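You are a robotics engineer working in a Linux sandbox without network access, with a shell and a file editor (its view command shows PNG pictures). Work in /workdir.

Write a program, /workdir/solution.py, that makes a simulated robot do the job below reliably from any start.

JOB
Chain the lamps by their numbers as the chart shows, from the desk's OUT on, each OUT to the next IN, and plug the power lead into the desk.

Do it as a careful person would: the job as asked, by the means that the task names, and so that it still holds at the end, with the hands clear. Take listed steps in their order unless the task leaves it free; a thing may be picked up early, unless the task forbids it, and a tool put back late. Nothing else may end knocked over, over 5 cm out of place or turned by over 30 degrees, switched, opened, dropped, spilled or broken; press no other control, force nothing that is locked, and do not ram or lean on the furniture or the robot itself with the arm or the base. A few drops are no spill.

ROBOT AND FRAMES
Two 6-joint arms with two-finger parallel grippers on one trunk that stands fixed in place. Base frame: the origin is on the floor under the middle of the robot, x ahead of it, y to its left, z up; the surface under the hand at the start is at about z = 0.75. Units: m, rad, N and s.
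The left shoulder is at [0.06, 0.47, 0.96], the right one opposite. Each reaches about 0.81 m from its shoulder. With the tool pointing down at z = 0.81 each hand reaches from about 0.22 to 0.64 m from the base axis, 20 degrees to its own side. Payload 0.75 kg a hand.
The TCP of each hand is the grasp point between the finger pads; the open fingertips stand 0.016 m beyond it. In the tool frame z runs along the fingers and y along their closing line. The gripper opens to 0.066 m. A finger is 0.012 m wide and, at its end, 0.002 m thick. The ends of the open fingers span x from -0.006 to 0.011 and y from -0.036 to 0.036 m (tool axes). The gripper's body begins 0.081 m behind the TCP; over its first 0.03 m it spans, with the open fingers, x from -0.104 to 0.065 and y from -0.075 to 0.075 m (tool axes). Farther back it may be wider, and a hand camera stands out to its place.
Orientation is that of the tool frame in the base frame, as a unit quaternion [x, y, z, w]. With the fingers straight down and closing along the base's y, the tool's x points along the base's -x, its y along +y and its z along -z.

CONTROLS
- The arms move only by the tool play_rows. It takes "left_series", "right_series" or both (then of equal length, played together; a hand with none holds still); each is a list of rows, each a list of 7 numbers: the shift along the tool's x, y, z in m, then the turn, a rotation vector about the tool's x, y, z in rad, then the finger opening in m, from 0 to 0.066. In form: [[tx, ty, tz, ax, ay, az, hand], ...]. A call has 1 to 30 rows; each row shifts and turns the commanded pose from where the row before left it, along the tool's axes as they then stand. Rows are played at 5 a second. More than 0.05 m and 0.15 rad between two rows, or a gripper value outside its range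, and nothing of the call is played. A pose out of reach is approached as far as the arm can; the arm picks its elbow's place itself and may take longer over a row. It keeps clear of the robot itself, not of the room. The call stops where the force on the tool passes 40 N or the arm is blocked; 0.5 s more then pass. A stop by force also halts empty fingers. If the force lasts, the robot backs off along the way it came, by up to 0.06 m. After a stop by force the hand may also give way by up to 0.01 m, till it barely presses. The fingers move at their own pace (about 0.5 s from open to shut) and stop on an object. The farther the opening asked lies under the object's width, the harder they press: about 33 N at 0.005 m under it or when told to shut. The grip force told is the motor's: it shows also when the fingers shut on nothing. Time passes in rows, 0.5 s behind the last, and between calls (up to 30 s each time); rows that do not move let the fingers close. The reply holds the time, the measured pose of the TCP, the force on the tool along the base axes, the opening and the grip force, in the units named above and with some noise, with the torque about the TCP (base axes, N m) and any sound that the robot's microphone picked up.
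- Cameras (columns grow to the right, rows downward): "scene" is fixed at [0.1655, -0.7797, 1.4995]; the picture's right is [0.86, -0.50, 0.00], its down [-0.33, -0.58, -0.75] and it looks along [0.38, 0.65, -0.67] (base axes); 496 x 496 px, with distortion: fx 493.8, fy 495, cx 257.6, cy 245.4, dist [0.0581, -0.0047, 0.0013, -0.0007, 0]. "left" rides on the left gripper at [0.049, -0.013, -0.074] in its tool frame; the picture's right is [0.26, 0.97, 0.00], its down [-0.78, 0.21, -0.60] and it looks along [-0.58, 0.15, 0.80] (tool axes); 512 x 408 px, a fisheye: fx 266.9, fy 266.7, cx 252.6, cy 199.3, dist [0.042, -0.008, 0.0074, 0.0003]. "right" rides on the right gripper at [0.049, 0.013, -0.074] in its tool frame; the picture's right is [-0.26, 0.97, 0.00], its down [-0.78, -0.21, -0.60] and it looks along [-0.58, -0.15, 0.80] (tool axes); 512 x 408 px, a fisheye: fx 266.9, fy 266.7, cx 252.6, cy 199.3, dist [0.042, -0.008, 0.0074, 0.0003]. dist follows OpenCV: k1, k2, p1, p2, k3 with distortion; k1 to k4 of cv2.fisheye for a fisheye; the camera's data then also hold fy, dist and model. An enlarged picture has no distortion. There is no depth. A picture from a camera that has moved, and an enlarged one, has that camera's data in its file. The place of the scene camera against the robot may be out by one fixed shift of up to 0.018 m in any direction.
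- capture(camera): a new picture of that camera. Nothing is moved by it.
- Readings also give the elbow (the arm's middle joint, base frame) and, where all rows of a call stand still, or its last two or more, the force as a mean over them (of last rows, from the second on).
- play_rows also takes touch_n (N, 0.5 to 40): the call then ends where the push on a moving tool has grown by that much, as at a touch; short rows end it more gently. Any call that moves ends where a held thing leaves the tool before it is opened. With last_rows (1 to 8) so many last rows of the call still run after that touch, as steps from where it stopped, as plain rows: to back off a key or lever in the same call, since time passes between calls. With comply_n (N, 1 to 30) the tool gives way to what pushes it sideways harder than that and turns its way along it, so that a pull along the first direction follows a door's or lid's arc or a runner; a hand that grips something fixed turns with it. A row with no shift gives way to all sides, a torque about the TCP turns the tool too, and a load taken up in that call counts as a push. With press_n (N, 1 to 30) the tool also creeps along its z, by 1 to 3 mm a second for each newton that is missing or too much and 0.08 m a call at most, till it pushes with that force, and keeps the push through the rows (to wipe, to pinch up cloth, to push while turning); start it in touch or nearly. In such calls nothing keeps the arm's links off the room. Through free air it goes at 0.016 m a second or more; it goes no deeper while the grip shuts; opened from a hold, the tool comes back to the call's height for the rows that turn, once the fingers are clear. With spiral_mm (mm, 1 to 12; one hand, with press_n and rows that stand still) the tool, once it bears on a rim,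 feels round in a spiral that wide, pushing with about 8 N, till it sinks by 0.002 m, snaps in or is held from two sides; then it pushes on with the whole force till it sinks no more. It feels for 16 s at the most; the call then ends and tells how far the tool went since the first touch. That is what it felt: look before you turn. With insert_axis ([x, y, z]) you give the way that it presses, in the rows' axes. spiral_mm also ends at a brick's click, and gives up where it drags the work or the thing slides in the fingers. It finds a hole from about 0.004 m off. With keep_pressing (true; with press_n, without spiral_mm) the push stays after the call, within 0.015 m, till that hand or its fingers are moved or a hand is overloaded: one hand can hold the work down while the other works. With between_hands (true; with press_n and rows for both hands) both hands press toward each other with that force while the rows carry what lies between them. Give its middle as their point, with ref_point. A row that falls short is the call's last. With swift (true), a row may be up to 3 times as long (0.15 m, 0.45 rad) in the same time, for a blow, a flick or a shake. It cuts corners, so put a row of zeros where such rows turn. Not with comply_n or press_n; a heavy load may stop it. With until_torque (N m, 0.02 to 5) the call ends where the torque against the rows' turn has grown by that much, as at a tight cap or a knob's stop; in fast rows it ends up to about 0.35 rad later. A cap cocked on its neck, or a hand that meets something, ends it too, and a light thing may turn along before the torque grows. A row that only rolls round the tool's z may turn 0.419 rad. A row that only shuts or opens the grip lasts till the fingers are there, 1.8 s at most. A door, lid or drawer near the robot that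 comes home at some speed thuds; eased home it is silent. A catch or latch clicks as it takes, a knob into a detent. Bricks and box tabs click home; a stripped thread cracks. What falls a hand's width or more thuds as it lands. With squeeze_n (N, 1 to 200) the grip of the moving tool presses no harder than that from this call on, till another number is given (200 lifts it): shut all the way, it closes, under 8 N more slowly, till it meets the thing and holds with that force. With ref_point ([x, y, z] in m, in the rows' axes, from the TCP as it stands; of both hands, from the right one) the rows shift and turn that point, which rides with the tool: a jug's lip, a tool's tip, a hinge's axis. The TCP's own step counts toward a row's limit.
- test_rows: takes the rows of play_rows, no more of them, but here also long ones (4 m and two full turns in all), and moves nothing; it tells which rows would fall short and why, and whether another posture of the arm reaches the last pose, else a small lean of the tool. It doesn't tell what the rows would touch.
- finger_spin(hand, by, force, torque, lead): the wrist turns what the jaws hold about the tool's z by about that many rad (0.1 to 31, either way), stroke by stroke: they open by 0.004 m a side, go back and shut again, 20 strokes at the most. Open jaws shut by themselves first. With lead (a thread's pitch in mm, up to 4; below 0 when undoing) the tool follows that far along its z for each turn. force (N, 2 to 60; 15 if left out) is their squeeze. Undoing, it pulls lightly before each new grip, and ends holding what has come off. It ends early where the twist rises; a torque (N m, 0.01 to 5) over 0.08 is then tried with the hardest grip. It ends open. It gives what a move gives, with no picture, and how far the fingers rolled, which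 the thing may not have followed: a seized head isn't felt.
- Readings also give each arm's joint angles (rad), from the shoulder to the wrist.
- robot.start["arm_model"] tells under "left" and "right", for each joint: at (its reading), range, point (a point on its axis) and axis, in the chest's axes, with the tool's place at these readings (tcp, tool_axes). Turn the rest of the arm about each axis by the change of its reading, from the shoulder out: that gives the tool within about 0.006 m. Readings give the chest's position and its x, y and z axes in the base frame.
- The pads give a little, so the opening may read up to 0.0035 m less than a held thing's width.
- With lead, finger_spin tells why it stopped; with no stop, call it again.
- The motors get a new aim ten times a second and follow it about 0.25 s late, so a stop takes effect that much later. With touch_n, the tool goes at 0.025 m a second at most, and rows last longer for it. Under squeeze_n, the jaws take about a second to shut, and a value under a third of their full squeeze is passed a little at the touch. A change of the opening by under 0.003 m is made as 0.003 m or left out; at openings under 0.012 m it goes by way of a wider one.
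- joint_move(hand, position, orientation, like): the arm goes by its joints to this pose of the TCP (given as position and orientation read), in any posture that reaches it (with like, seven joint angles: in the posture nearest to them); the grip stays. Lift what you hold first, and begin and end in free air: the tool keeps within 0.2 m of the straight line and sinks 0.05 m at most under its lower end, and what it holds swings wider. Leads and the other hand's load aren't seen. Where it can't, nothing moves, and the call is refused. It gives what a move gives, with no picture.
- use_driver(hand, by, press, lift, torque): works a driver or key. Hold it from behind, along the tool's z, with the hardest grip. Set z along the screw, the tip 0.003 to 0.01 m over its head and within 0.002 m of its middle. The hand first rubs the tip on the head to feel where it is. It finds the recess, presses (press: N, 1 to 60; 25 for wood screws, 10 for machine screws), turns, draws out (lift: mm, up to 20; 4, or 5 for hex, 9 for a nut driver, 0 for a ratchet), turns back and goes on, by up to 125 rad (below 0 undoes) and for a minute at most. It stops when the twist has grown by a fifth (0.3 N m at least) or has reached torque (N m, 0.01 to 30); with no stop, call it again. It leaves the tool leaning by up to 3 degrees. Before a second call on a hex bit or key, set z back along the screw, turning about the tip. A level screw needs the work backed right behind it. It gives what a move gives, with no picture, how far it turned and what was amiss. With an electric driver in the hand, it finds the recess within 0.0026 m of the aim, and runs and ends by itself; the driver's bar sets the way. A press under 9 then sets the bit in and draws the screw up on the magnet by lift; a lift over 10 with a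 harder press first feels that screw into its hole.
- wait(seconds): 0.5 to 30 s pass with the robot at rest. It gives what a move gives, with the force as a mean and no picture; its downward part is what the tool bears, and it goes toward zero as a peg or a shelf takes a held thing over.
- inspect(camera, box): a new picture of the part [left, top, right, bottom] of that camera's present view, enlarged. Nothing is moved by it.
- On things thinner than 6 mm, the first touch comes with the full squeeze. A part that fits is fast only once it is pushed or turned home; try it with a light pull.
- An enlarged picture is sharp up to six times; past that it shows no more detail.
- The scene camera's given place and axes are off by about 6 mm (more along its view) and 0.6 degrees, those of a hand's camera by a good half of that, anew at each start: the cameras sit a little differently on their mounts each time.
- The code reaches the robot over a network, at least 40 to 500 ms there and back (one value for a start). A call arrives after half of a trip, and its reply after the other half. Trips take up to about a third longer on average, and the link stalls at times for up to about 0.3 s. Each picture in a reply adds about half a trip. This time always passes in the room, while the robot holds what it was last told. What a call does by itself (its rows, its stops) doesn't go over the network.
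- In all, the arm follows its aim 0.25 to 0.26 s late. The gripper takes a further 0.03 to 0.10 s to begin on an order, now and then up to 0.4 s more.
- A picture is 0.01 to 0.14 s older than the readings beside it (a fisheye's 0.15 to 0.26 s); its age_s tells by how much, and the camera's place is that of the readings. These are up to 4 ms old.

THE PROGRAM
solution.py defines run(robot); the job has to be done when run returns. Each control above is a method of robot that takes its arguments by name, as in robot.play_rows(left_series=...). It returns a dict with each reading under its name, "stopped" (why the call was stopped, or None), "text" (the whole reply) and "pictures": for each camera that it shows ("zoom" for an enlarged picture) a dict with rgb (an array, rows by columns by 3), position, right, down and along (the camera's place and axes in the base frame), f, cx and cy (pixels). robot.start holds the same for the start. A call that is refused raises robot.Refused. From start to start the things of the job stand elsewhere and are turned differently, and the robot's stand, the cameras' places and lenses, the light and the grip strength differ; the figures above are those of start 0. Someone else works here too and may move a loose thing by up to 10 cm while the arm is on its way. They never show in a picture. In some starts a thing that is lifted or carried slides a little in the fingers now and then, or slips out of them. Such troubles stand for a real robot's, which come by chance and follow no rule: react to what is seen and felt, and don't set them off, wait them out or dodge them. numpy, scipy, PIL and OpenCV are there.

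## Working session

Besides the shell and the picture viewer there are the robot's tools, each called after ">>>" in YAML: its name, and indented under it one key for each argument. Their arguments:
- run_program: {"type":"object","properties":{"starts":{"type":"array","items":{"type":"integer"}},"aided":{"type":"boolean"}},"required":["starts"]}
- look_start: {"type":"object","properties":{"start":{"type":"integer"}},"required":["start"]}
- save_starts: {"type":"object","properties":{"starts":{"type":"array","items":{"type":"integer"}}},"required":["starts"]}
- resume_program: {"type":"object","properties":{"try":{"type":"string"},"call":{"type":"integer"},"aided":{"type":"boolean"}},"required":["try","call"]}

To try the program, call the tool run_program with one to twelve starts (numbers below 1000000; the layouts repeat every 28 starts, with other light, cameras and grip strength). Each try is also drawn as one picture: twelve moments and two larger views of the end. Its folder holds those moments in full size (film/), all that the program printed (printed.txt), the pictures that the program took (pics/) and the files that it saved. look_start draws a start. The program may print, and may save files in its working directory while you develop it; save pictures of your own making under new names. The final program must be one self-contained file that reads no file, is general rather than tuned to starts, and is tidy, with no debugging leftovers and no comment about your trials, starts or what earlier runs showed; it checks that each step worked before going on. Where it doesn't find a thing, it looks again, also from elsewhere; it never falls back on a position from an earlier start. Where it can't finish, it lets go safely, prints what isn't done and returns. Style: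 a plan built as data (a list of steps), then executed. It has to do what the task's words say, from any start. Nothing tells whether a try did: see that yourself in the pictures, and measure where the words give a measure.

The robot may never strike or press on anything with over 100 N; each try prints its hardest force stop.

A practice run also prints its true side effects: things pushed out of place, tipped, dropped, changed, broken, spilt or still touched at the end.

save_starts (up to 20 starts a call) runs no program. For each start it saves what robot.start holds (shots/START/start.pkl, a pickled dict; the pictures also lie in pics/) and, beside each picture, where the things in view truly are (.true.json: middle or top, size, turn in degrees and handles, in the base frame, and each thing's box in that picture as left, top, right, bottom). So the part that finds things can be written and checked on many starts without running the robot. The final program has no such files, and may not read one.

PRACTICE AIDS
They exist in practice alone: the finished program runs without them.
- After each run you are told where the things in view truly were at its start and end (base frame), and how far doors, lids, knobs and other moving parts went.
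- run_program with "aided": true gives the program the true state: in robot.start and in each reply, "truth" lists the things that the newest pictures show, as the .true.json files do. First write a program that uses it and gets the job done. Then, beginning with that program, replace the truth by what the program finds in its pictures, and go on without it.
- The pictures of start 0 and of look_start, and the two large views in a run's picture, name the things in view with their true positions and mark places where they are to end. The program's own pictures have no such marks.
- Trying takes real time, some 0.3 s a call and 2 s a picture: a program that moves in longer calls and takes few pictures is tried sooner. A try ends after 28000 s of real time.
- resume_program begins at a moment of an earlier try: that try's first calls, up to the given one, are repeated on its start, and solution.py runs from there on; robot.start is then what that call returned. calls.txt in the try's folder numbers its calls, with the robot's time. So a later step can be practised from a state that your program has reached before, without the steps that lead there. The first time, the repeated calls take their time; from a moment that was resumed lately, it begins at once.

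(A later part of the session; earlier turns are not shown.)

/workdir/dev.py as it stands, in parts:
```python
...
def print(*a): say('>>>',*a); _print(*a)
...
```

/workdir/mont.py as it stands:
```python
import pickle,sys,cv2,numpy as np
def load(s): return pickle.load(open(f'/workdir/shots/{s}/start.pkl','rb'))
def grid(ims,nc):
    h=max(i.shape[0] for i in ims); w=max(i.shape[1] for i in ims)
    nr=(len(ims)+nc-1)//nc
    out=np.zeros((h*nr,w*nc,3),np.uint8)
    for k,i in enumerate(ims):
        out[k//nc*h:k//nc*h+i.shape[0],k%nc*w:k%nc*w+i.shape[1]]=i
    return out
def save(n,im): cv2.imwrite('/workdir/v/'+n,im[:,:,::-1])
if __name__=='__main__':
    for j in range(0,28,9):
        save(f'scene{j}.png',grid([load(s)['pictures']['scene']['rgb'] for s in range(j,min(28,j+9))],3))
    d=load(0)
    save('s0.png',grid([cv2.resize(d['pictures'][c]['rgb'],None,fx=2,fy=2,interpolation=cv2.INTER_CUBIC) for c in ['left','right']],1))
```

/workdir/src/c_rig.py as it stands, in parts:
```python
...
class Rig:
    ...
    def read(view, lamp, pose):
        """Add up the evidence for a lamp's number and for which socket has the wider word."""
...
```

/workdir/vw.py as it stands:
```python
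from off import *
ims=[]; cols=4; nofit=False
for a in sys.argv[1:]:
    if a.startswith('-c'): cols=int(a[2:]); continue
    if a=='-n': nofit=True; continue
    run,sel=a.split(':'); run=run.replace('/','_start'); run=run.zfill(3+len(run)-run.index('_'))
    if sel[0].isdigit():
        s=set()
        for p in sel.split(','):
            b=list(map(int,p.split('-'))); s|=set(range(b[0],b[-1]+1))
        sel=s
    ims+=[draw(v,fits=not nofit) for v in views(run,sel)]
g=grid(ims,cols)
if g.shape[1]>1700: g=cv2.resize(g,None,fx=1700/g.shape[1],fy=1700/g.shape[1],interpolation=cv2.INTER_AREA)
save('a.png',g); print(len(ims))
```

View /workdir/v/a.png

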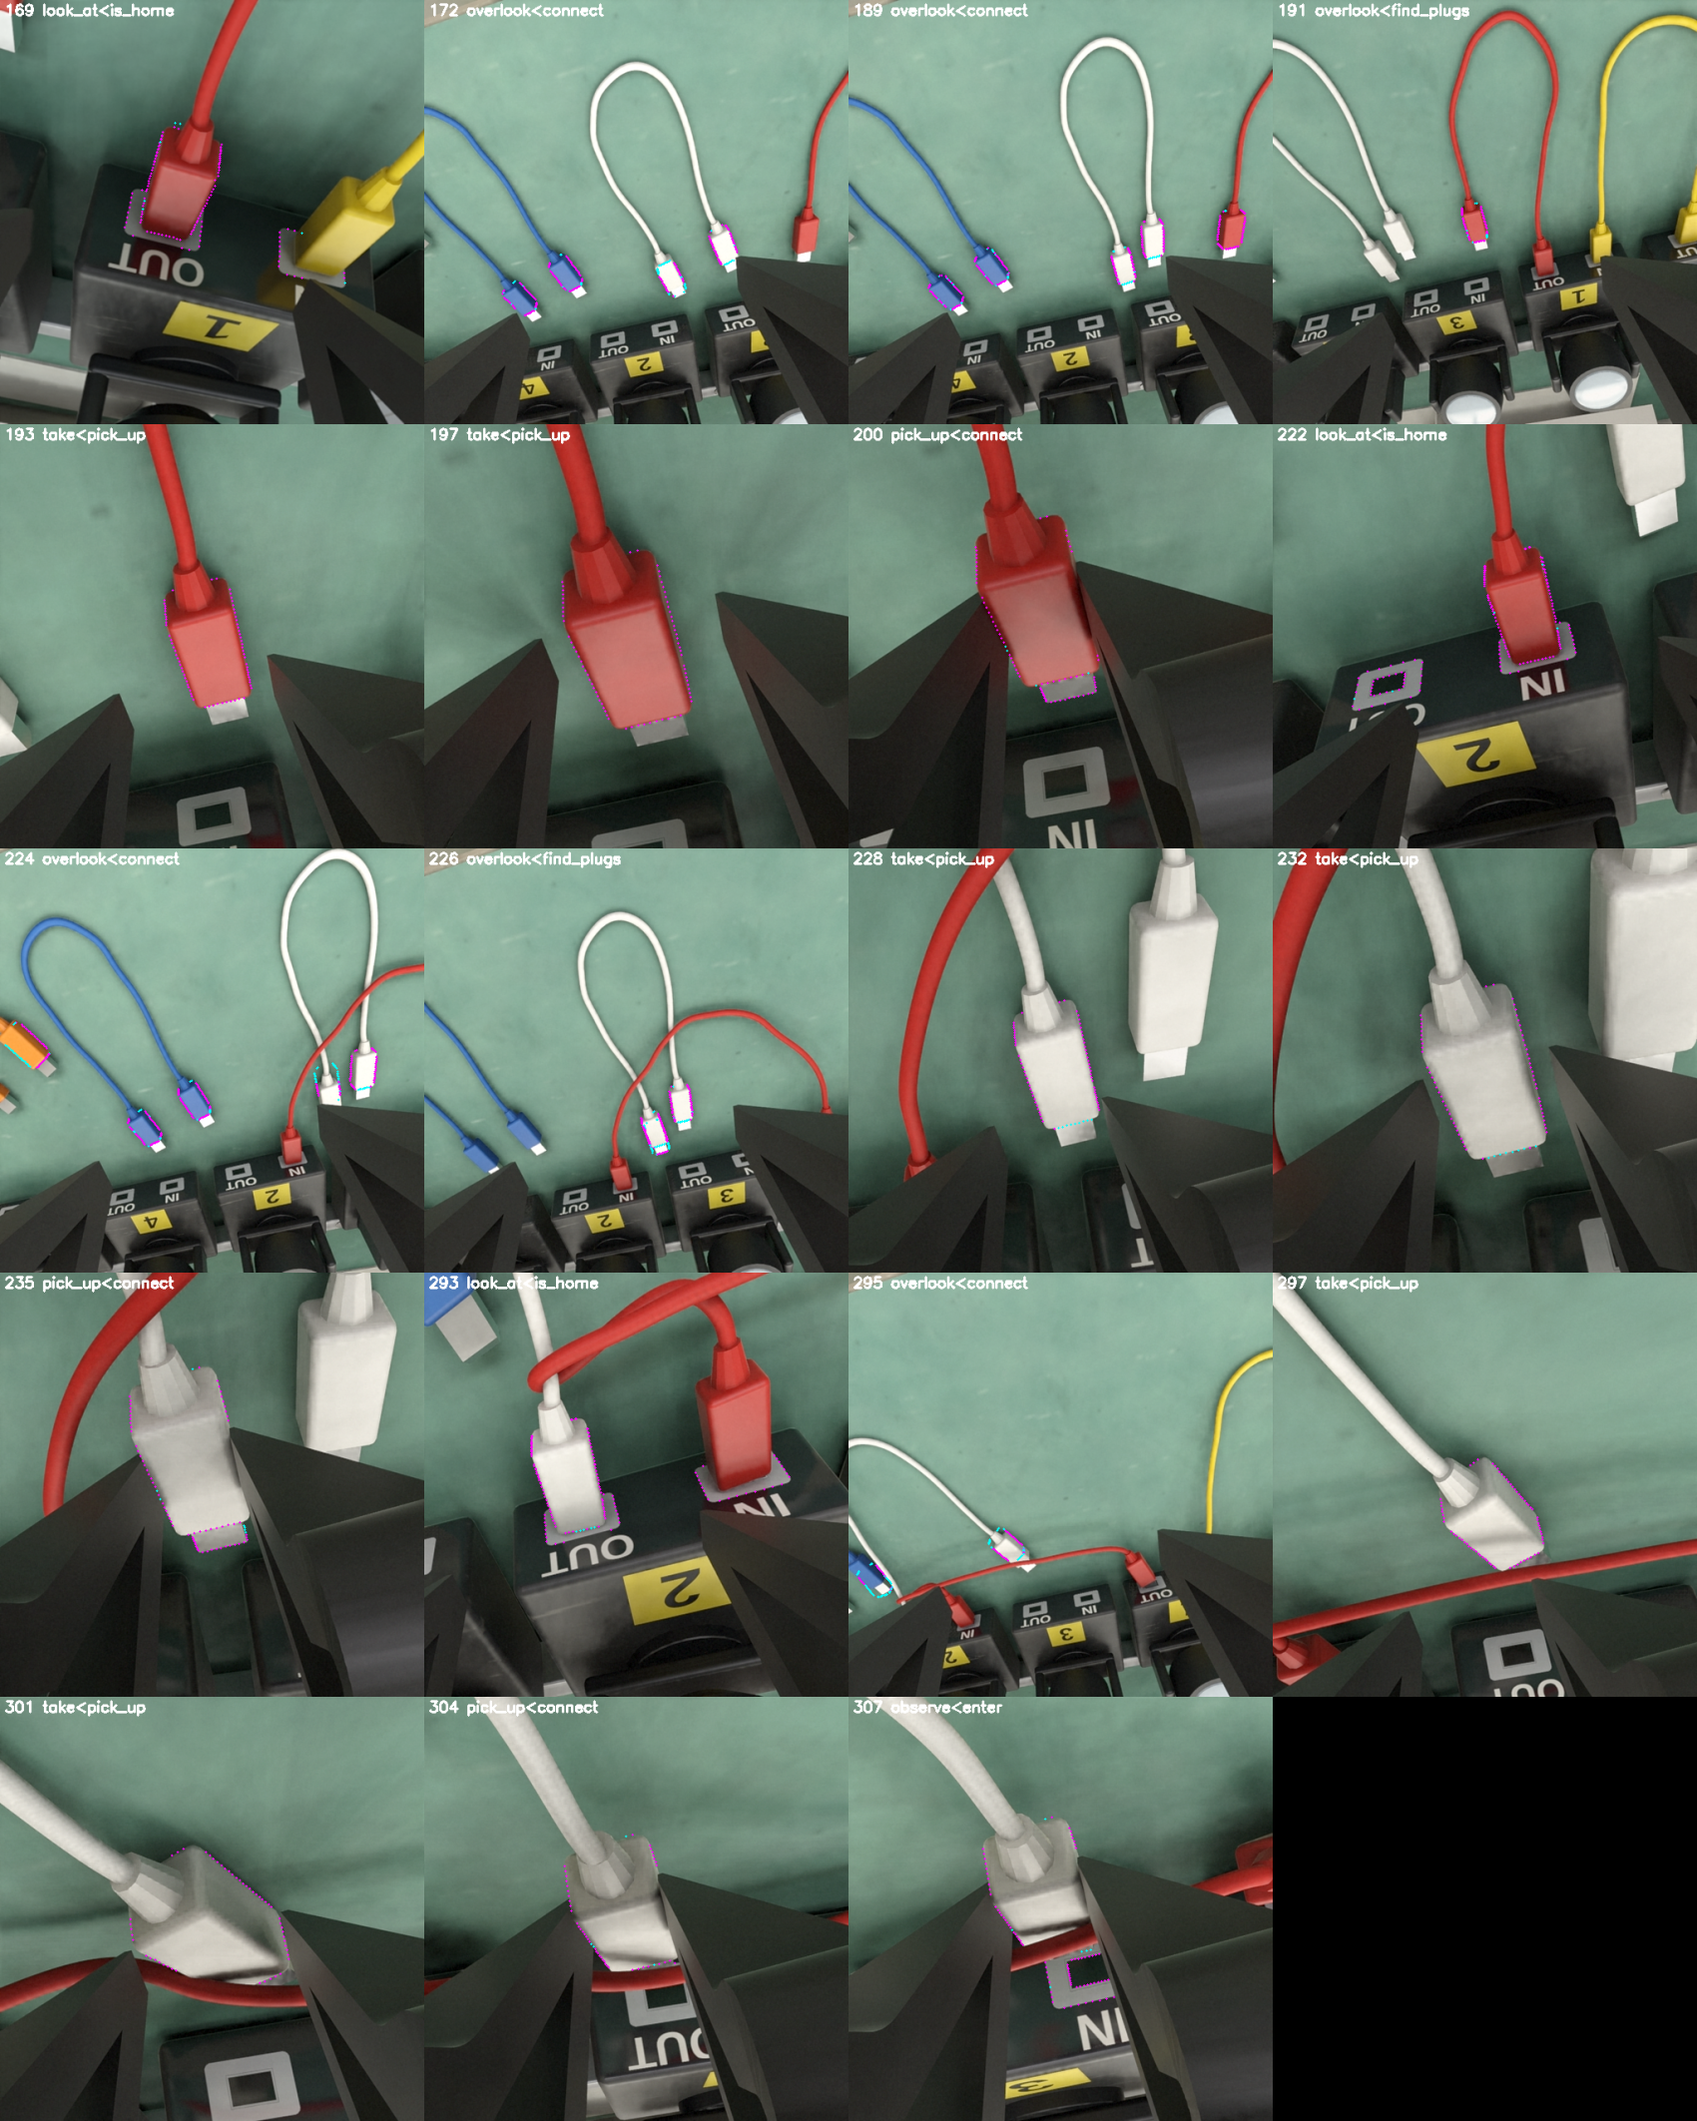

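```bash
cd /workdir && ls shots | head -50; ls shots/8 shots/8/pics; python3 -c "
import json,glob
f=glob.glob('shots/8/**/*scene*.true.json',recursive=True)[0]
print(open(f).read()[:1500])"; cat off.py
```

```text
0
1
10
11
12
13
14
15
16
17
18
19
2
20
21
22
23
24
25
26
27
3
4
5
6
7
8
9
shots/8:
pics
start.pkl

shots/8/pics:
000_left.json
000_left.png
000_left.true.json
000_right.json
000_right.png
000_right.true.json
000_scene.json
000_scene.png
000_scene.true.json
{"time_s": 0.0, "things": [{"name": "yellow lead", "centre": [0.35, 0.067, 0.753], "corners": [[0.3, 0.084, 0.752], [0.307, 0.029, 0.752], [0.429, 0.057, 0.757], [0.415, 0.112, 0.757]], "top_z": 0.757, "box": [126, 222, 184, 261]}, {"name": "yellow plug", "centre": [0.444, 0.119, 0.757], "size": [0.017, 0.015, 0.045], "yaw": -76.0, "tilt": 90, "foot_top_z": [0.75, 0.765], "box": [167, 210, 188, 224]}, {"name": "yellow plug", "centre": [0.457, 0.064, 0.757], "size": [0.017, 0.015, 0.045], "yaw": -76.0, "tilt": 90, "foot_top_z": [0.75, 0.765], "box": [183, 220, 202, 234]}, {"name": "red lead", "centre": [0.393, -0.066, 0.753], "corners": [[0.336, -0.074, 0.752], [0.353, -0.112, 0.752], [0.471, -0.051, 0.757], [0.442, -0.003, 0.757]], "top_z": 0.757, "box": [170, 245, 223, 294]}, {"name": "red plug", "centre": [0.467, 0.012, 0.757], "size": [0.017, 0.015, 0.045], "yaw": -59.0, "tilt": 90, "foot_top_z": [0.75, 0.765], "box": [199, 230, 215, 246]}, {"name": "red plug", "centre": [0.496, -0.036, 0.757], "size": [0.017, 0.015, 0.045], "yaw": -59.0, "tilt": 90, "foot_top_z": [0.75, 0.765], "box": [220, 237, 236, 254]}, {"name": "white lead", "centre": [0.4, -0.162, 0.753], "corners": [[0.341, -0.155, 0.752], [0.352, -0.193, 0.752], [0.479, -0.169, 0.757], [0.463, -0.115, 0.757]], "top_z": 0.757, "box": [190, 271, 254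, 320]}, {"name": "white plug", "centre": [0.492, -0.107, 0.757], "size": [0.017, 0.015, 0.045], "yaw": -74.0, "tilt": 90, "foot_top_z": [0.75, 0.765], "box": [232, 257, 
import glob,pickle,sys,os
exec(''.join(open(f).read() for f in sorted(glob.glob('/workdir/src/*.py'))))
from mont import grid,save
np.set_printoptions(suppress=True,linewidth=200,precision=2)
def mm(v): return np.round(np.asarray(v)*1000,1)
def six(v): return '%6.1f %6.1f %6.1f | %5.1f %5.1f %5.1f'%(*(v[:3]*1000),*(v[3:]/DEG))
def p6(T): return six(between(np.eye(4),T))
def unview(d):
    v=View.__new__(View); v.__dict__.update(d); v.rgb=v.rgb.astype(np.float32); v.grey=v.rgb.mean(2); return v
def logs(run,tag=None):
    out=[]
    with open(f'/workdir/runs/{run}/log.pkl','rb') as f:
        while True:
            try: e=pickle.load(f)
            except EOFError: break
            if tag is None or e['tag'] in tag.split(','):
                if 'view' in e: e['view']=unview(e['view'])
                out.append(e)
    return out
def show(v,pts=(),k=1,gamma=1,col=(255,0,255)):
    im=(255*(v.rgb/255)**gamma).astype(np.uint8)
    if k!=1: im=cv2.resize(im,None,fx=k,fy=k,interpolation=cv2.INTER_CUBIC)
    if v.blocked is not None:
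        for c in cv2.findContours(v.blocked,cv2.RETR_LIST,cv2.CHAIN_APPROX_NONE)[0]: cv2.polylines(im,[(c*k).astype(np.int32)],True,(0,200,255))
    for P in pts:
        for u in v.project(np.atleast_2d(P)):
            if abs(u).max()<3000: cv2.circle(im,tuple(((u+.5)*k-.5).round().astype(int)),1,col,-1)
    return im

def reblock(v,gap,margin=.7*MM):
    v.blocked=np.zeros(v.grey.shape,np.uint8)
    for side in(1,-1): v.blocked|=v.outline(place(v.tool,finger_body(gap,side,70*MM,margin)))

def raw(run):
    out=[]
    with open(f'/workdir/runs/{run}/log.pkl','rb') as f:
        while True:
            try: out.append(pickle.load(f))
            except EOFError: return out
def getview(run,e,L=None):
    fs=sorted([f for f in glob.glob(f'/workdir/runs/{run}/pics/*.png') if not os.path.basename(f).startswith('000')],key=lambda f:int(os.path.basename(f).split('_')[0]))[e['k']:]
    v=View.__new__(View); v.__dict__.update({k:e[k] for k in('size','focal','centre','fisheye','pose','joints','tool')})
    v.rgb=cv2.imread(fs[0])[:,:,::-1].astype(np.float32); v.grey=v.rgb.mean(2); reblock(v,e['gap']); v.n=e['call']; v.gap=e['gap']; v.hand=e['hand']; v.who=e['who']
    return v
def views(run,sel=None):
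    L=raw(run)
    for k,e in enumerate([e for e in L if e['tag']=='view']): e['k']=k
    for e in L:
        if e['tag']=='view' and (sel is None or (e['call'] in sel if not isinstance(sel,str) else sel in e['who'])):
            v=getview(run,e); v.fits=[f for f in L if f['tag']=='fit' and f['n']==e['call']]; v.follows=[f for f in L if f['tag']=='follow' and f['n']==e['call']]
            v.sees=[f for f in L if f['tag']=='see' and f['call']==e['call']]
            yield v
def draw(v,gamma=.75,fits=True):
    im=(255*(v.rgb/255)**gamma).astype(np.uint8).copy()
    F=v.fits if fits else []
    F=[f for i,f in enumerate(F) if i==len(F)-1 or np.linalg.norm(F[i+1]['pose'][:3,3]-f['pose'][:3,3])>.007]
    for f in F:
        n=min(len(f['px']),len(f['agree']))
        for u,a,s in zip(f['px'][:n],f['agree'],f['vis']):
            if s and abs(u).max()<3000: cv2.circle(im,tuple(u.round().astype(int)),1,(255,0,255) if a else (0,255,255),-1)
    cv2.putText(im,f'{v.n} {v.who}',(5,18),0,.6,(255,255,255),2)
    return im
```

```bash
cd /workdir && cat runs/019_start7/trace.txt | cut -c1-200 | grep -v "lamps\|over \|press\|  see \|slide" | sed -n 8,130p; echo; cat runs/019_start9/trace.txt | cut -c1-200 | grep -v "lamps\|over \|press\|  see \|slide" | sed -n 8,130p
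```

```text
  27    28 False  544.7 -362.8  750.0 |   0.0   0.0  -0.7 [0.16 0.19 0.28 0.18 0.37] [ 7.71 27.97]
  40    43 gaps [(536, 294, np.float64(-2.6), False), (544, 149, np.float64(-0.2), True), (544, 21, np.float64(-0.1), True), (542, -104, np.float64(-1.8), True), (544, -234, np.float64(0.1), True), (5
  51    57 [("the desk's OUT", 'yellow', 1, 0.259), ("lamp 1's IN", 'yellow', -1, 0.177), ("lamp 1's OUT", 'red', 1, 0.121), ("lamp 2's IN", 'red', -1, -0.076), ("lamp 2's OUT", 'white', -1, -0.132), 
  67    74 SLID  547.0  290.8  750.0 |   0.0   0.0  -0.1 True
  78    86 pick left tilt 18 skew 0 along -17  yel(465,269,-2,0.97) gap 15.8 seat    1.7    0.7    0.4 |  -0.1  -1.2   0.0
  96   104    !! None snap []
 101   109    out 1.0   -2.5    0.2    2.0 |  -1.7   2.5  -0.6
 101   109 HOME the desk's OUT clicked unit  546.7  291.4  750.0 |   0.0   0.0   0.2
 103   111 IN THE WAY lamp 1's IN red(501,163,6,0.92)
 103   111    spot  501.4  152.2  757.6 |   0.0   0.0   1.6 ease 1.00
 112   120 pick left tilt 18 skew 0 along -17  red(501,165,5,0.97) gap 15.8 seat    3.2    0.6    0.3 |  -0.5  -0.7  -0.4
 118   128 put down  501.4  152.2  757.6 |   0.0   0.0   1.6
 129   140 pick left tilt 18 skew 0 along -17  yel(482,195,-20,1.00) gap 15.8 seat    1.0    0.6   -1.1 |  -0.2  -0.5  -0.0
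 144   155    !! None snap []
 149   160    out 0.6   -1.8   -0.1    1.9 |  -1.0   2.0   0.2
 149   160 HOME lamp 1's IN clicked unit  545.5  150.6  750.0 |   0.0   0.0  -0.8
 162   174 pick left tilt 18 skew 0 along -17  red(500,155,0,1.00) gap 15.8 seat   -0.2    0.5   -0.9 |   0.1  -0.5  -0.3
 179   191    !! None snap []
 184   196    out 0.4   -2.0    0.3    2.0 |  -1.6   3.0  -0.7
 184   196 HOME lamp 1's OUT clicked unit  546.0  150.0  750.0 |   0.0   0.0  -0.0
 190   207 STAGING red(510,107,22,0.90) for [542.9 -75.7]
 190   207    spot  352.5 -113.4  757.6 |  -0.0  -0.0 -103.6 ease 0.79
 199   220 pick left tilt 18 skew 0 along -17 SNUG red(504,113,20,0.95) gap 15.8 seat    2.1    0.7   -2.8 |   0.7  -1.1  -0.2
 200   222    !! stopped in row 5 (left hand): the force on the tool passed its limit at 40 N (the readings are from after the stop); the commanded pose is now the measured one None []
 200   222 put down  352.5 -113.4  757.6 |  -0.0  -0.0 -103.6
 200   222 >>> lamp 2's IN: the left arm didn't arrive (stopped in row 5 (left hand): the force on the tool passed its limit at 40 N (the readings are from after the stop); the commanded pose is now t
 209   237 STAGING red(495,96,1,0.92) for [542.9 -75.7]
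 209   237    spot  337.6 -119.4  757.6 |  -0.0  -0.0 -98.6 ease 1.02
 218   250 pick left tilt 18 skew 0 along -17  red(495,97,3,0.99) gap 15.8 seat    0.6    0.6   -1.6 |   0.3   0.0  -0.2
 224   260 put down  337.6 -119.4  757.6 |  -0.0  -0.0 -98.6
 236   278 pick right tilt 26 skew 0 along -17  red(341,-110,-101,0.84) gap 15.8 seat    1.1   -0.5    0.9 |   0.8  -0.8  -0.2
 251   296    !! None snap []
 256   302    out 1.3   -1.4    0.4    1.4 |   3.1   2.8  -0.9
 256   302 HOME lamp 2's IN clicked unit  542.1 -102.0  750.0 |   0.0   0.0  -2.5
 269   315 pick right tilt 18 skew 0 along -17  whi(495,-30,13,0.97) gap 15.8 seat    0.8   -0.3   -0.3 |  -0.2  -1.5   0.2
 322   369    out 4.8   -5.6    1.0    1.8 |   0.7   1.8  -5.0
 324   370    out 4.8   -5.4    1.0    1.3 |   0.3   1.5  -5.1
 326   372    out 4.9   -5.6    0.8    1.7 |  -0.8   2.2  -5.2
 339   386    !! None snap []
 342   390 HOME lamp 2's OUT clicked unit  542.6 -110.0  750.0 |   0.0   0.0   2.7
 354   405 pick left tilt 35 skew -22 along -17  whi(485,23,13,0.76) gap 15.8 seat   -2.7    0.8   -5.9 |  -0.5   3.5   0.6
 372   428    !! None None ['left hand out of reach, approached as far as the arm can: row 10 (row 10: joint 2 at its end (1 is at the shoulder); short by 0.014 m and 0.0 rad)']
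 372   428 put down  485.1   26.3  758.0 |   0.0   0.0  36.1
 372   428 >>> lamp 3's IN: the left arm didn't arrive (out of reach)
 383   439    follow failed white  492.5   52.8  763.8 |  -5.4  -1.2  34.2 q 0.42 c 1.00
 383   439 pick left tilt 35 skew -22 along -17  whi(492,52,34,0.42) gap 33.9 the white plug isn't where it was seen
 383   439 >>> lamp 3's IN: the white plug isn't where it was seen
 402   462    follow failed white  499.5   48.9  758.8 |   0.6   1.2  39.8 q 0.30 c 0.81
 402   462 pick left tilt 35 skew -22 along -24 SNUG whi(499,48,39,0.30) gap 29.9 the white plug isn't where it was seen
 402   462 >>> lamp 3's IN: the white plug isn't where it was seen
 413   473    follow failed white  494.7   50.6  755.9 |  -9.5  -2.7  31.5 q 0.25 c 0.73
 413   473 pick left tilt 35 skew -22 along -24 SNUG whi(494,50,31,0.25) gap 29.9 the white plug isn't where it was seen
 413   473 >>> lamp 3's IN: the white plug isn't where it was seen
 424   484    follow failed white  493.9   51.9  757.0 |  -5.2  -4.7  34.3 q 0.34 c 0.90
 424   484 pick left tilt 35 skew -22 along -17  whi(493,51,34,0.34) gap 33.9 the white plug isn't where it was seen
 424   484 >>> lamp 3's IN: the white plug isn't where it was seen
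 435   495    follow failed white  493.8   52.5  757.7 |  -4.9  -2.8  34.7 q 0.31 c 0.88
 435   495 pick left tilt 35 skew -22 along -17  whi(493,52,34,0.31) gap 33.9 the white plug isn't where it was seen
 435   495 >>> lamp 3's IN: the white plug isn't where it was seen
 453   513 pick left tilt 35 skew -22 along -17  whi(483,46,13,0.98) gap 15.8 seat   -7.2    0.5    6.3 |  -0.4   1.8  -0.6
 469   530    !! None snap []
 474   537    out 0.3   -0.6    0.3    0.4 |   0.2   0.9   0.0
 474   537 HOME lamp 3's IN clicked unit  543.8   21.7  750.0 |   0.0   0.0  -0.3
 488   554 pick right tilt 35 skew 0 along -17  blu(462,-157,5,0.87) gap 15.8 seat    2.5   -0.7    2.3 |   0.7  -3.2  -0.4
 510   577    !! None snap []
 515   583    out 1.1   -2.2    0.5    1.0 |   0.6   1.2   0.3
 515   583 HOME lamp 3's OUT clicked unit  544.3   21.5  750.0 |   0.0   0.0  -0.1
 526   595 pick right tilt 18 skew 0 along -17 SNUG blu(470,-220,-36,0.97) gap 15.8 seat    3.4   -0.4    0.9 |  -0.2  -0.6   0.6
 543   613    !! None snap []
 548   619    out -0.1   -0.8   -0.1    0.7 |   1.7   2.9  -0.5
 548   619 HOME lamp 4's IN clicked unit  545.9 -234.0  750.0 |   0.0   0.0  -0.3
 559   631 pick right tilt 18 skew 0 along -17  ora(491,-280,-64,0.93) gap 15.8 seat    2.8   -0.5   -0.5 |   0.5  -2.4  -0.2
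 578   651    !! None snap []
 583   656    out 0.3   -1.7    0.2    2.1 |   2.0   2.8  -0.2
 583   656 HOME lamp 4's OUT clicked unit  546.7 -233.8  750.0 |   0.0   0.0  -0.3
 594   668 pick right tilt 18 skew 0 along -17  ora(454,-323,-58,0.94) gap 15.8 seat    2.2   -0.5    0.2 |  -0.1  -2.5  -0.1
 611   685    !! None snap []
 616   690    out 0.3   -1.5    0.3    1.9 |   2.1   2.6  -0.9
 616   690 HOME lamp 5's IN clicked unit  547.0 -361.2  750.0 |   0.0   0.0  -0.3
 618   691    out 0.3   -1.5    0.3    1.7 |   2.1   2.9  -0.9
 618   691 HOME lamp 5's IN clicked unit  546.4 -360.9  750.0 |   0.0   0.0  -0.5
 620   693    out 0.5   -1.9    0.3    2.0 |   2.0   2.7  -0.5
 620   693 HOME lamp 4's OUT clicked unit  547.7 -234.1  750.0 |   0.0   0.0  -0.3
 622   694    out 0.1   -0.9   -0.1    0.7 |   1.5   2.4  -0.7
 622   694 HOME lamp 4's IN clicked unit  546.9 -233.6  750.0 |   0.0   0.0  -0.3
 624   696    out 1.3   -2.6    0.3    1.3 |   0.5   2.6   1.9
 624   696 HOME lamp 3's OUT clicked unit  546.1   21.7  750.0 |   0.0   0.0  -0.3
 627   703    out 0.5   -1.8   -0.2    5.9 |   1.6  -6.5   0.3
 627   703 HOME lamp 3's IN clicked unit  545.9   22.2  750.0 |   0.0   0.0   0.1
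 630   709    out 1.0   -1.5    0.6    0.7 |   0.6   1.7  -3.5
 630   709 HOME lamp 2's OUT clicked unit  544.6 -108.6  750.0 |   0.0   0.0   2.5
 632   711    out 1.7   -2.1    0.5    1.0 |   0.9   0.7  -1.1
 632   711 HOME lamp 2's IN clicked unit  543.3 -110.3  750.0 |   0.0   0.0   2.4
 635   717    out 3.5   -3.6   -0.9    1.9 |  -5.3   0.6   4.2
 637   718    out 2.7   -3.4   -0.2    1.5 |   1.4   1.2   4.4
 639   719    out 2.6   -3.5   -0.6    1.7 |  -1.3   0.7   4.8
 655   738 HOME lamp 1's OUT clicked unit  541.6  144.7  750.0 |   0.0   0.0   2.8
 657   739    out 0.6   -1.7    0.0    1.8 |  -1.2   1.8  -0.3
 657   739 HOME lamp 1's IN clicked unit  541.1  144.7  750.0 |   0.0   0.0   2.7
 659   740    out 1.1   -2.4    0.1    1.8 |  -1.5   2.1   0.2
 659   740 HOME the desk's OUT clicked unit  546.5  290.9  750.0 |   0.0   0.0  -0.2
 670   752 pick left tilt 18 skew 0 along -17  bla(468,357,0,0.95) gap 16.1 seat   -5.1    0.6    1.1 |  -0.9  -0.6   0.0
 686   767    !! None snap []
 691   772    out 0.3    0.1    0.1   -0.4 |  -0.5  -0.2   0.2
 691   772 HOME the desk's power socket clicked unit  547.4  291.2  750.0 |   0.0   0.0  -0.1
 693   774    out 1.2   -2.4   -0.0    1.8 |  -1.5   1.7   0.3
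 693   774 HOME the desk's OUT clicked unit  547.6  290.9  750.0 |   0.0   0.0  -0.2

  27    31 False  548.7 -511.5  750.0 |   0.0   0.0  -5.6 [0.16 0.17 0.27 0.18 0.34] [16.15 60.12]
  40    46 gaps [(553, 143, np.float64(0.3), True), (554, 3, np.float64(0.3), True), (533, -127, np.float64(0.7), False), (555, -252, np.float64(0.3), True), (556, -380, np.float64(0.4), True), (548, 
  51    62 [("the desk's OUT", 'yellow', 1, 0.108), ("lamp 1's IN", 'yellow', -1, 0.031), ("lamp 1's OUT", 'red', 1, -0.025), ("lamp 2's IN", 'red', -1, -0.224), ("lamp 2's OUT", 'white', -1, -0.28), 
  63    76 pick left tilt 22 skew 0 along -17  yel(434,136,24,1.00) gap 16.1 seat    2.3    0.7   -1.9 |   1.6  -1.1  -0.5
  77    92    !! None snap []
  82    98    out 0.8   -2.2    0.0    2.1 |  -1.2   2.1  -0.3
  82    98 HOME the desk's OUT clicked unit  553.8  139.7  750.0 |   0.0   0.0   0.4
  93   112 pick left tilt 35 skew 0 along -17  yel(489,59,5,0.81) gap 15.9 seat    1.9    0.6   -2.1 |   0.2   0.2  -0.6
 107   128    !! None snap []
 112   134    out 1.4   -1.8    0.1    0.4 |  -2.3   3.7   0.1
 112   134 HOME lamp 1's IN clicked unit  555.5    2.3  750.0 |   0.0   0.0   0.0
 115   140 STAGING red(504,-29,-43,0.87) for [555.5 -25.7]
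 115   140    spot  347.5 -123.8  757.6 |  -0.0  -0.0 -109.8 ease 0.65
 125   160 pick left tilt 26 skew 0 along -17  red(502,-26,-43,0.97) gap 15.9 seat   -0.2    0.7   -1.2 |  -0.6  -0.3  -0.2
 131   170 put down  347.5 -123.8  757.6 |  -0.0  -0.0 -109.8
 143   188 pick right tilt 35 skew 0 along -17  red(478,-76,-30,0.92) gap 15.9 seat    2.9   -0.9   -1.7 |   0.5  -0.7  -0.5
 160   208    !! None snap []
 165   214    out 2.0   -2.1    0.2    1.4 |   1.0   2.0  -0.1
 167   215    out 1.5   -3.6    0.5    2.4 |   1.2   2.5  -0.9
 167   215 HOME lamp 1's OUT clicked unit  556.0    2.0  750.0 |   0.0   0.0   0.5
 180   232 pick right tilt 18 skew 22 along -17 SNUG red(375,-108,-86,0.89) gap 16.1 seat    2.5   -0.0   -4.9 |  -0.6   8.2   1.8
 198   254    !! None snap []
 203   260    out 0.5   -1.2    0.4    1.1 |   2.6   1.2  -2.6
 203   260 HOME lamp 2's IN clicked unit  557.4 -251.7  750.0 |   0.0   0.0   0.3
 216   275 pick right tilt 18 skew 0 along -17  whi(441,-179,-22,0.93) gap 15.9 seat    3.1   -0.6    0.6 |  -0.1  -0.6  -0.4
 236   296    !! None snap []
 241   302    out 0.3   -1.1    0.0    1.0 |   1.8   1.8  -0.1
 241   302 HOME lamp 2's OUT clicked unit  558.2 -252.7  750.0 |   0.0   0.0   0.4
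 257   322 SLID  556.8 -126.0  750.0 |   0.0   0.0   0.4 True
 268   335 pick right tilt 22 skew 0 along -17  whi(471,-122,50,1.00) gap 15.9 seat    0.6   -0.6   -0.8 |  -0.3  -0.5   0.0
 298   370    !! None snap []
 303   376    out 0.1   -1.8    0.1    6.2 |  -1.4  -4.3  -0.7
 303   376 HOME lamp 3's IN clicked unit  556.6 -126.1  750.0 |   0.0   0.0   0.7
 315   391 pick right tilt 18 skew 0 along -17 SNUG blu(447,-210,22,0.79) gap 6.0 seat    0.8    0.0   -2.2 |   0.0   0.0   0.0
 315   391    spot  461.4 -188.9  770.6 |  53.0  12.5  24.5 ease 1.02
 315   391    spot  452.1 -210.5  770.6 | -53.4  -9.4  18.5 ease 1.60
 316   392    !! stopped in row 1 (right hand): the held thing left the tool; the commanded pose is now the measured one None []
 316   392 put down  452.1 -210.5  770.6 | -53.4  -9.4  18.5
 316   392 >>> lamp 3's OUT: the right arm didn't arrive (stopped in row 1 (right hand): the held thing left the tool; the commanded pose is now the measured one)
 332   411 pick right tilt 18 skew 0 along -17  blu(451,-209,20,0.91) gap 15.9 seat    3.1   -0.5    0.4 |   0.2  -0.6   0.6
 348   429    !! None snap []
 353   435    out 0.3   -1.0   -0.1    0.9 |   1.1   1.6   0.1
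 353   435 HOME lamp 3's OUT clicked unit  557.3 -126.2  750.0 |   0.0   0.0   0.4
 364   449 pick right tilt 18 skew 0 along -17  blu(447,-319,-57,0.86) gap 15.9 seat    1.3   -0.7   -0.9 |   0.5  -1.1   0.0
 384   471    !! None snap []
 389   477    out -0.2   -0.4   -0.0    0.3 |   0.9   2.7  -0.4
 389   477 HOME lamp 4's IN clicked unit  558.1 -380.1  750.0 |   0.0   0.0   0.7
 400   490 pick right tilt 18 skew 0 along -17  ora(477,-436,9,0.97) gap 15.9 seat    0.8   -0.5   -2.5 |  -0.2  -0.1   0.1
 422   512    !! None snap []
 427   518    out 1.4   -1.9    0.4    2.2 |   2.9   2.8   0.2
 427   518 HOME lamp 4's OUT clicked unit  558.8 -380.9  750.0 |   0.0   0.0   0.6
 443   536 SLID  559.5 -521.5  750.0 |   0.0   0.0   0.5 True
 454   548 pick right tilt 18 skew 0 along -17  ora(493,-499,-26,0.93) gap 15.9 seat    3.8   -0.5   -1.1 |   0.0  -2.2   0.3
 490   584    !! None snap []
 495   590    out 1.1   -1.6    0.6    1.3 |   2.2   0.1  -0.1
 495   590 HOME lamp 5's IN clicked unit  559.4 -521.0  750.0 |   0.0   0.0   0.8
 497   592    out 1.2   -1.9    0.6    1.4 |   2.0   0.7  -0.1
 497   592 HOME lamp 5's IN clicked unit  558.7 -521.0  750.0 |   0.0   0.0   0.7
 499   594    out 0.4   -2.0    0.4    2.2 |   2.9   2.1   0.1
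 499   594 HOME lamp 4's OUT clicked unit  558.3 -381.1  750.0 |   0.0   0.0   0.6
 501   595    out 0.3   -1.2    0.2    0.9 |   1.8   2.2  -1.8
 501   595 HOME lamp 4's IN clicked unit  558.9 -380.7  750.0 |   0.0   0.0   0.7
 503   598    out 0.3   -1.2   -0.0    1.0 |   1.2   2.1   0.0
 503   598 HOME lamp 3's OUT clicked unit  558.0 -126.5  750.0 |   0.0   0.0   0.3
 505   599    out 0.4   -2.6    0.2    7.1 |  -1.3  -4.8  -0.4
 505   599 HOME lamp 3's IN clicked unit  557.7 -126.4  750.0 |   0.0   0.0   0.5
 507   601    out 0.4   -1.4    0.2    1.1 |   1.7   2.4  -0.7
 507   601 HOME lamp 2's OUT clicked unit  557.4 -252.3  750.0 |   0.0   0.0   0.3
 509   603    out 0.8   -2.2    1.0    1.7 |   3.5   2.6  -3.5
 509   603 HOME lamp 2's IN clicked unit  558.1 -252.3  750.0 |   0.0   0.0   0.5
 511   605    out 2.7   -2.5    0.3    1.6 |   1.3   2.6   0.2
 513   607    out 2.1   -3.9    0.5    2.5 |   1.3   2.9  -0.6
 515   608    out 2.6   -2.8   -0.3    2.1 |   0.3   4.3   0.3
 528   624    !! stopped in row 1 (right hand): the force on the tool passed its limit at 40 N (the readings are from after the stop); the commanded pose is now the measured one None []
 531   628 HOME lamp 1's OUT clicked unit  553.2    6.2  750.0 |   0.0   0.0   0.6
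 534   635    out 1.9   -2.5   -0.1    2.0 |  -1.6   2.3   0.1
 534   635 HOME lamp 1's IN clicked unit  555.4    1.8  750.0 |   0.0   0.0   0.4
 536   637    out 2.1   -2.7   -1.0    2.4 |  -2.9   2.9   3.8
 538   638    out 1.1   -2.8   -0.2    2.8 |   1.6   2.8   4.1
 538   638 HOME the desk's OUT clicked unit  553.0  140.2  750.0 |   0.0   0.0   0.4
 549   651 pick left tilt 18 skew 0 along -17  bla(482,204,1,1.00) gap 15.9 seat   -1.5    0.8   -0.7 |   0.1   0.1  -0.1
 564   668    !! None snap []
 569   674    out 0.7    0.6    0.6   -1.4 |   2.0  -0.4   0.0
 569   674 HOME the desk's power socket clicked unit  555.4  139.8  750.0 |   0.0   0.0   0.3
 571   676    out 2.5   -2.7   -0.9    2.4 |  -1.7   2.3   4.2
 573   677    out 1.3   -2.9   -0.2    3.0 |   1.4   3.1   4.2
 573   677 HOME the desk's OUT clicked unit  553.8  140.4  750.0 |   0.0   0.0   0.0
```

```bash
cd /workdir && cat > e17.py <<'E'
import cv2,numpy as np
from mont import grid,save
ims=[]
for s in range(28):
    im=cv2.imread(f'shots/{s}/pics/000_scene.png')[:,:,::-1][90:450,90:480].copy()
    cv2.putText(im,str(s),(5,25),0,.9,(255,255,0),2); ims.append(im)
save('a.png',grid(ims[:16],4)); save('b.png',grid(ims[16:],4))
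E
python3 e17.py
```

```text
(no output)
```

View /workdir/v/a.png

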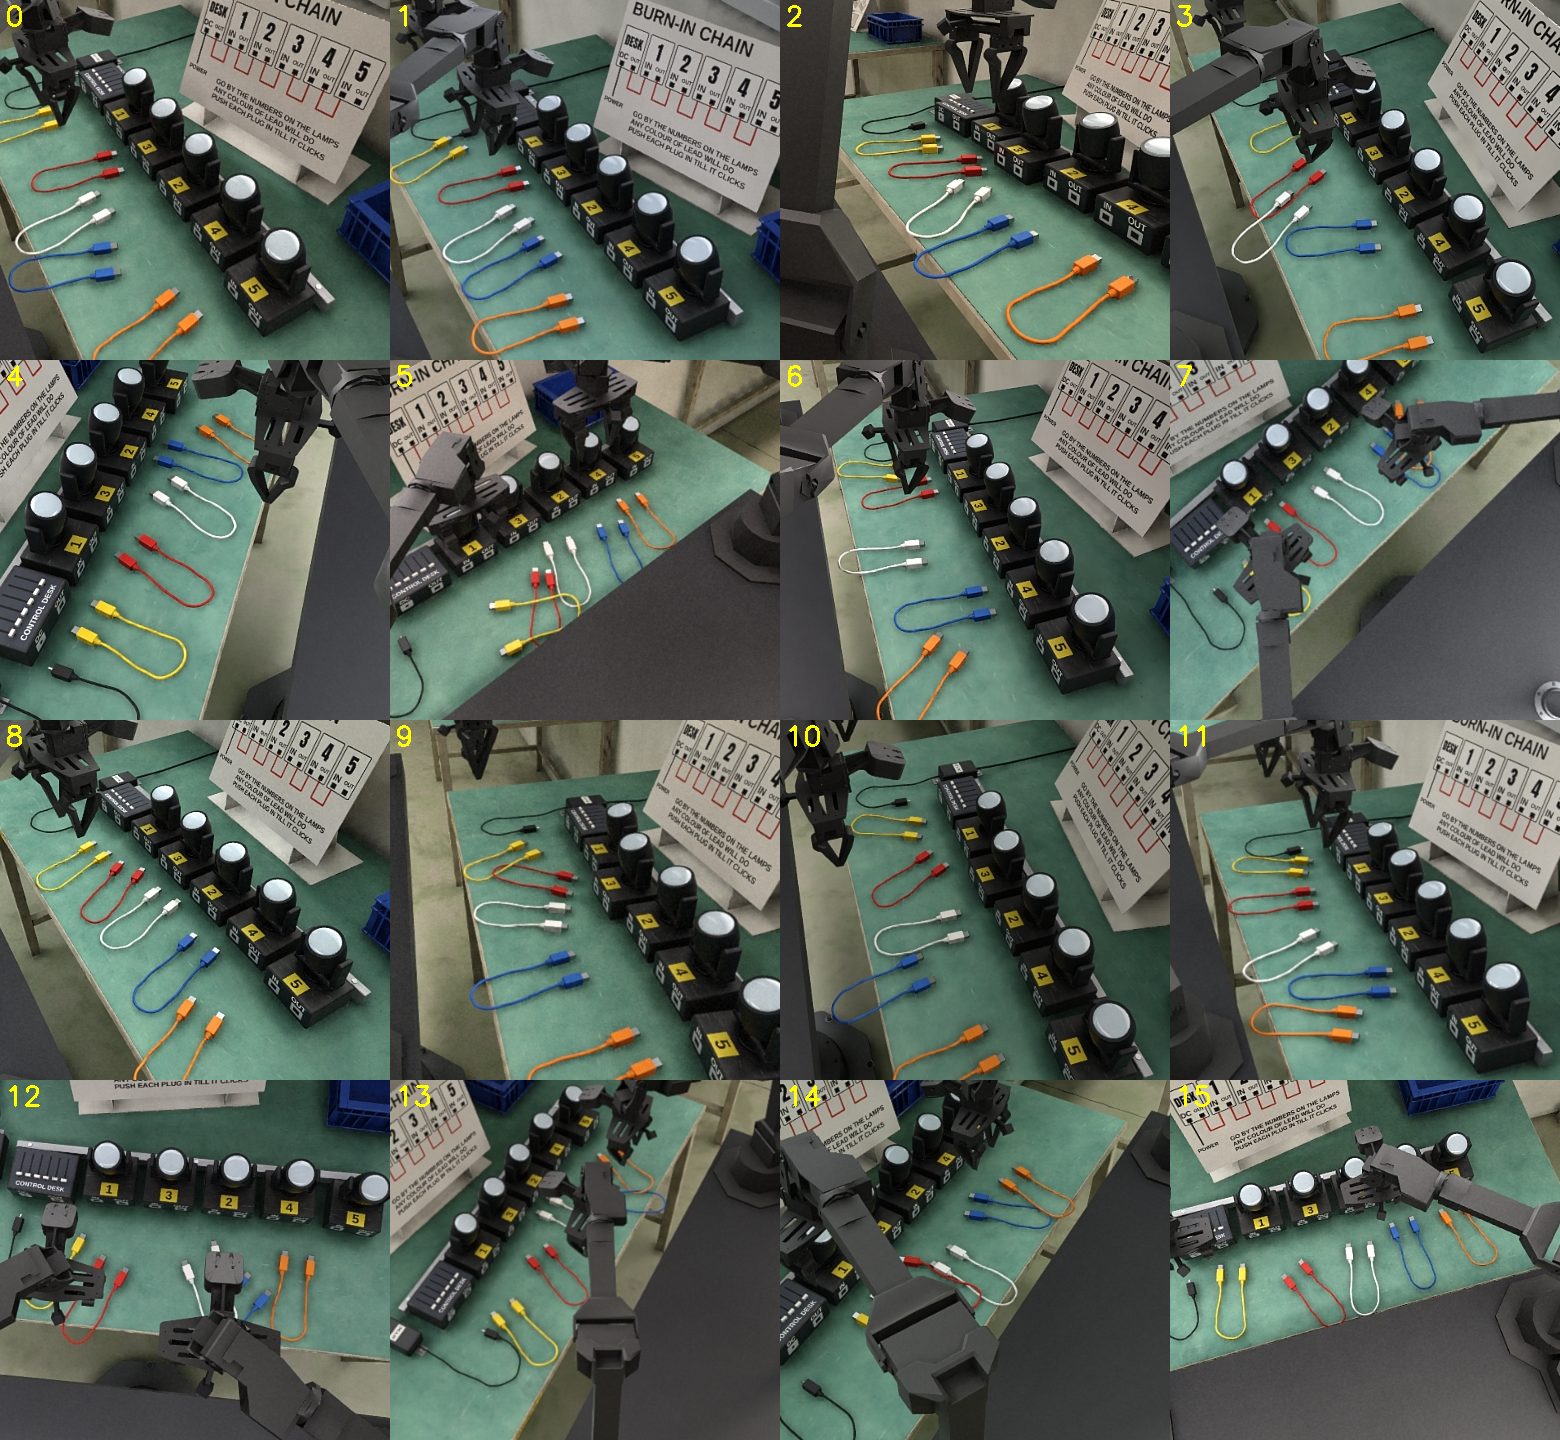

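```bash
cd /workdir && python3 vw.py 19/5:69-160 -c5; tail -n 28 runs/019_start5/trace.txt | cut -c1-260
```

```text
22
 137   182    over bla(395,222,-4,0.85)
 137   182    over yel(419,100,-158,0.54)
 139   184    over yel(352,66,139,0.71)
 141   186    over yel(417,100,-163,0.62) yel(354,64,140,0.59)
 144   193    over yel(353,66,140,0.48)
 147   199    over yel(350,68,138,0.73)
 147   199 STAGING yel(350,68,138,0.73) for [454.7 110. ]
 147   199    spot  236.3  -22.8  757.6 |  -0.0  -0.0 -177.8 ease 1.22
 156   217 pick right tilt 26 skew -22 along -17  yel(338,85,139,0.73) gap 21.0 seat    4.5    0.0   -0.7 |   0.0   0.0   0.0
 162   227 put down  236.3  -22.8  757.6 |  -0.0  -0.0 -177.8
 163   230    !! None None ['right hand out of reach, approached as far as the arm can: row 8 (row 8: joint 6 at its end (1 is at the shoulder); short by 0.009 m and 0.07 rad)']
 163   230 >>> the desk's OUT: the right arm didn't arrive (out of reach)
 167   234    !! None None ['right hand out of reach, approached as far as the arm can: row 1 (row 1: joint 6 at its end (1 is at the shoulder); short by 0.01 m and 0.07 rad)']
 167   234 >>> the desk's OUT: the right arm didn't arrive (out of reach)
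 171   239    !! None None ['right hand out of reach, approached as far as the arm can: row 1 (row 1: joint 6 at its end (1 is at the shoulder); short by 0.011 m and 0.087 rad)']
 171   239 >>> the desk's OUT: the right arm didn't arrive (out of reach)
 175   244    !! None None ['right hand out of reach, approached as far as the arm can: row 1 (row 1: joint 6 at its end (1 is at the shoulder); short by 0.011 m and 0.087 rad)']
 175   244 >>> the desk's OUT: the right arm didn't arrive (out of reach)
 179   249    !! None None ['right hand out of reach, approached as far as the arm can: row 1 (row 1: joint 6 at its end (1 is at the shoulder); short by 0.012 m and 0.087 rad)']
 179   249 >>> the desk's OUT: the right arm didn't arrive (out of reach)
 183   253    !! None None ['right hand out of reach, approached as far as the arm can: row 1 (row 1: joint 6 at its end (1 is at the shoulder); short by 0.011 m and 0.07 rad)']
 183   253 >>> the desk's OUT: the right arm didn't arrive (out of reach)
 187   257    !! None None ['right hand out of reach, approached as far as the arm can: row 1 (row 1: joint 6 at its end (1 is at the shoulder); short by 0.012 m and 0.087 rad)']
 187   257 >>> the desk's OUT: the right arm didn't arrive (out of reach)
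 190   261    !! None None ['right hand out of reach, approached as far as the arm can: row 2 (row 2: joint 5, 6 at its end (1 is at the shoulder); short by 0.01 m and 0.0 rad)']
 190   261 >>> Stopped: the right arm didn't arrive (out of reach). Not plugged: the desk's OUT, lamp 1's IN, lamp 1's OUT, lamp 2's IN, lamp 2's OUT, lamp 3's IN, lamp 3's OUT, lamp 4's IN, lamp 4's OUT, lamp 5's IN, the desk's power socket.
 192   263    !! None None ['right hand out of reach, approached as far as the arm can: row 1 (row 1: joint 5, 6 at its end (1 is at the shoulder); short by 0.015 m and 0.105 rad)']
 192   263 >>> The right hand isn't parked: the right arm didn't arrive (out of reach).
```

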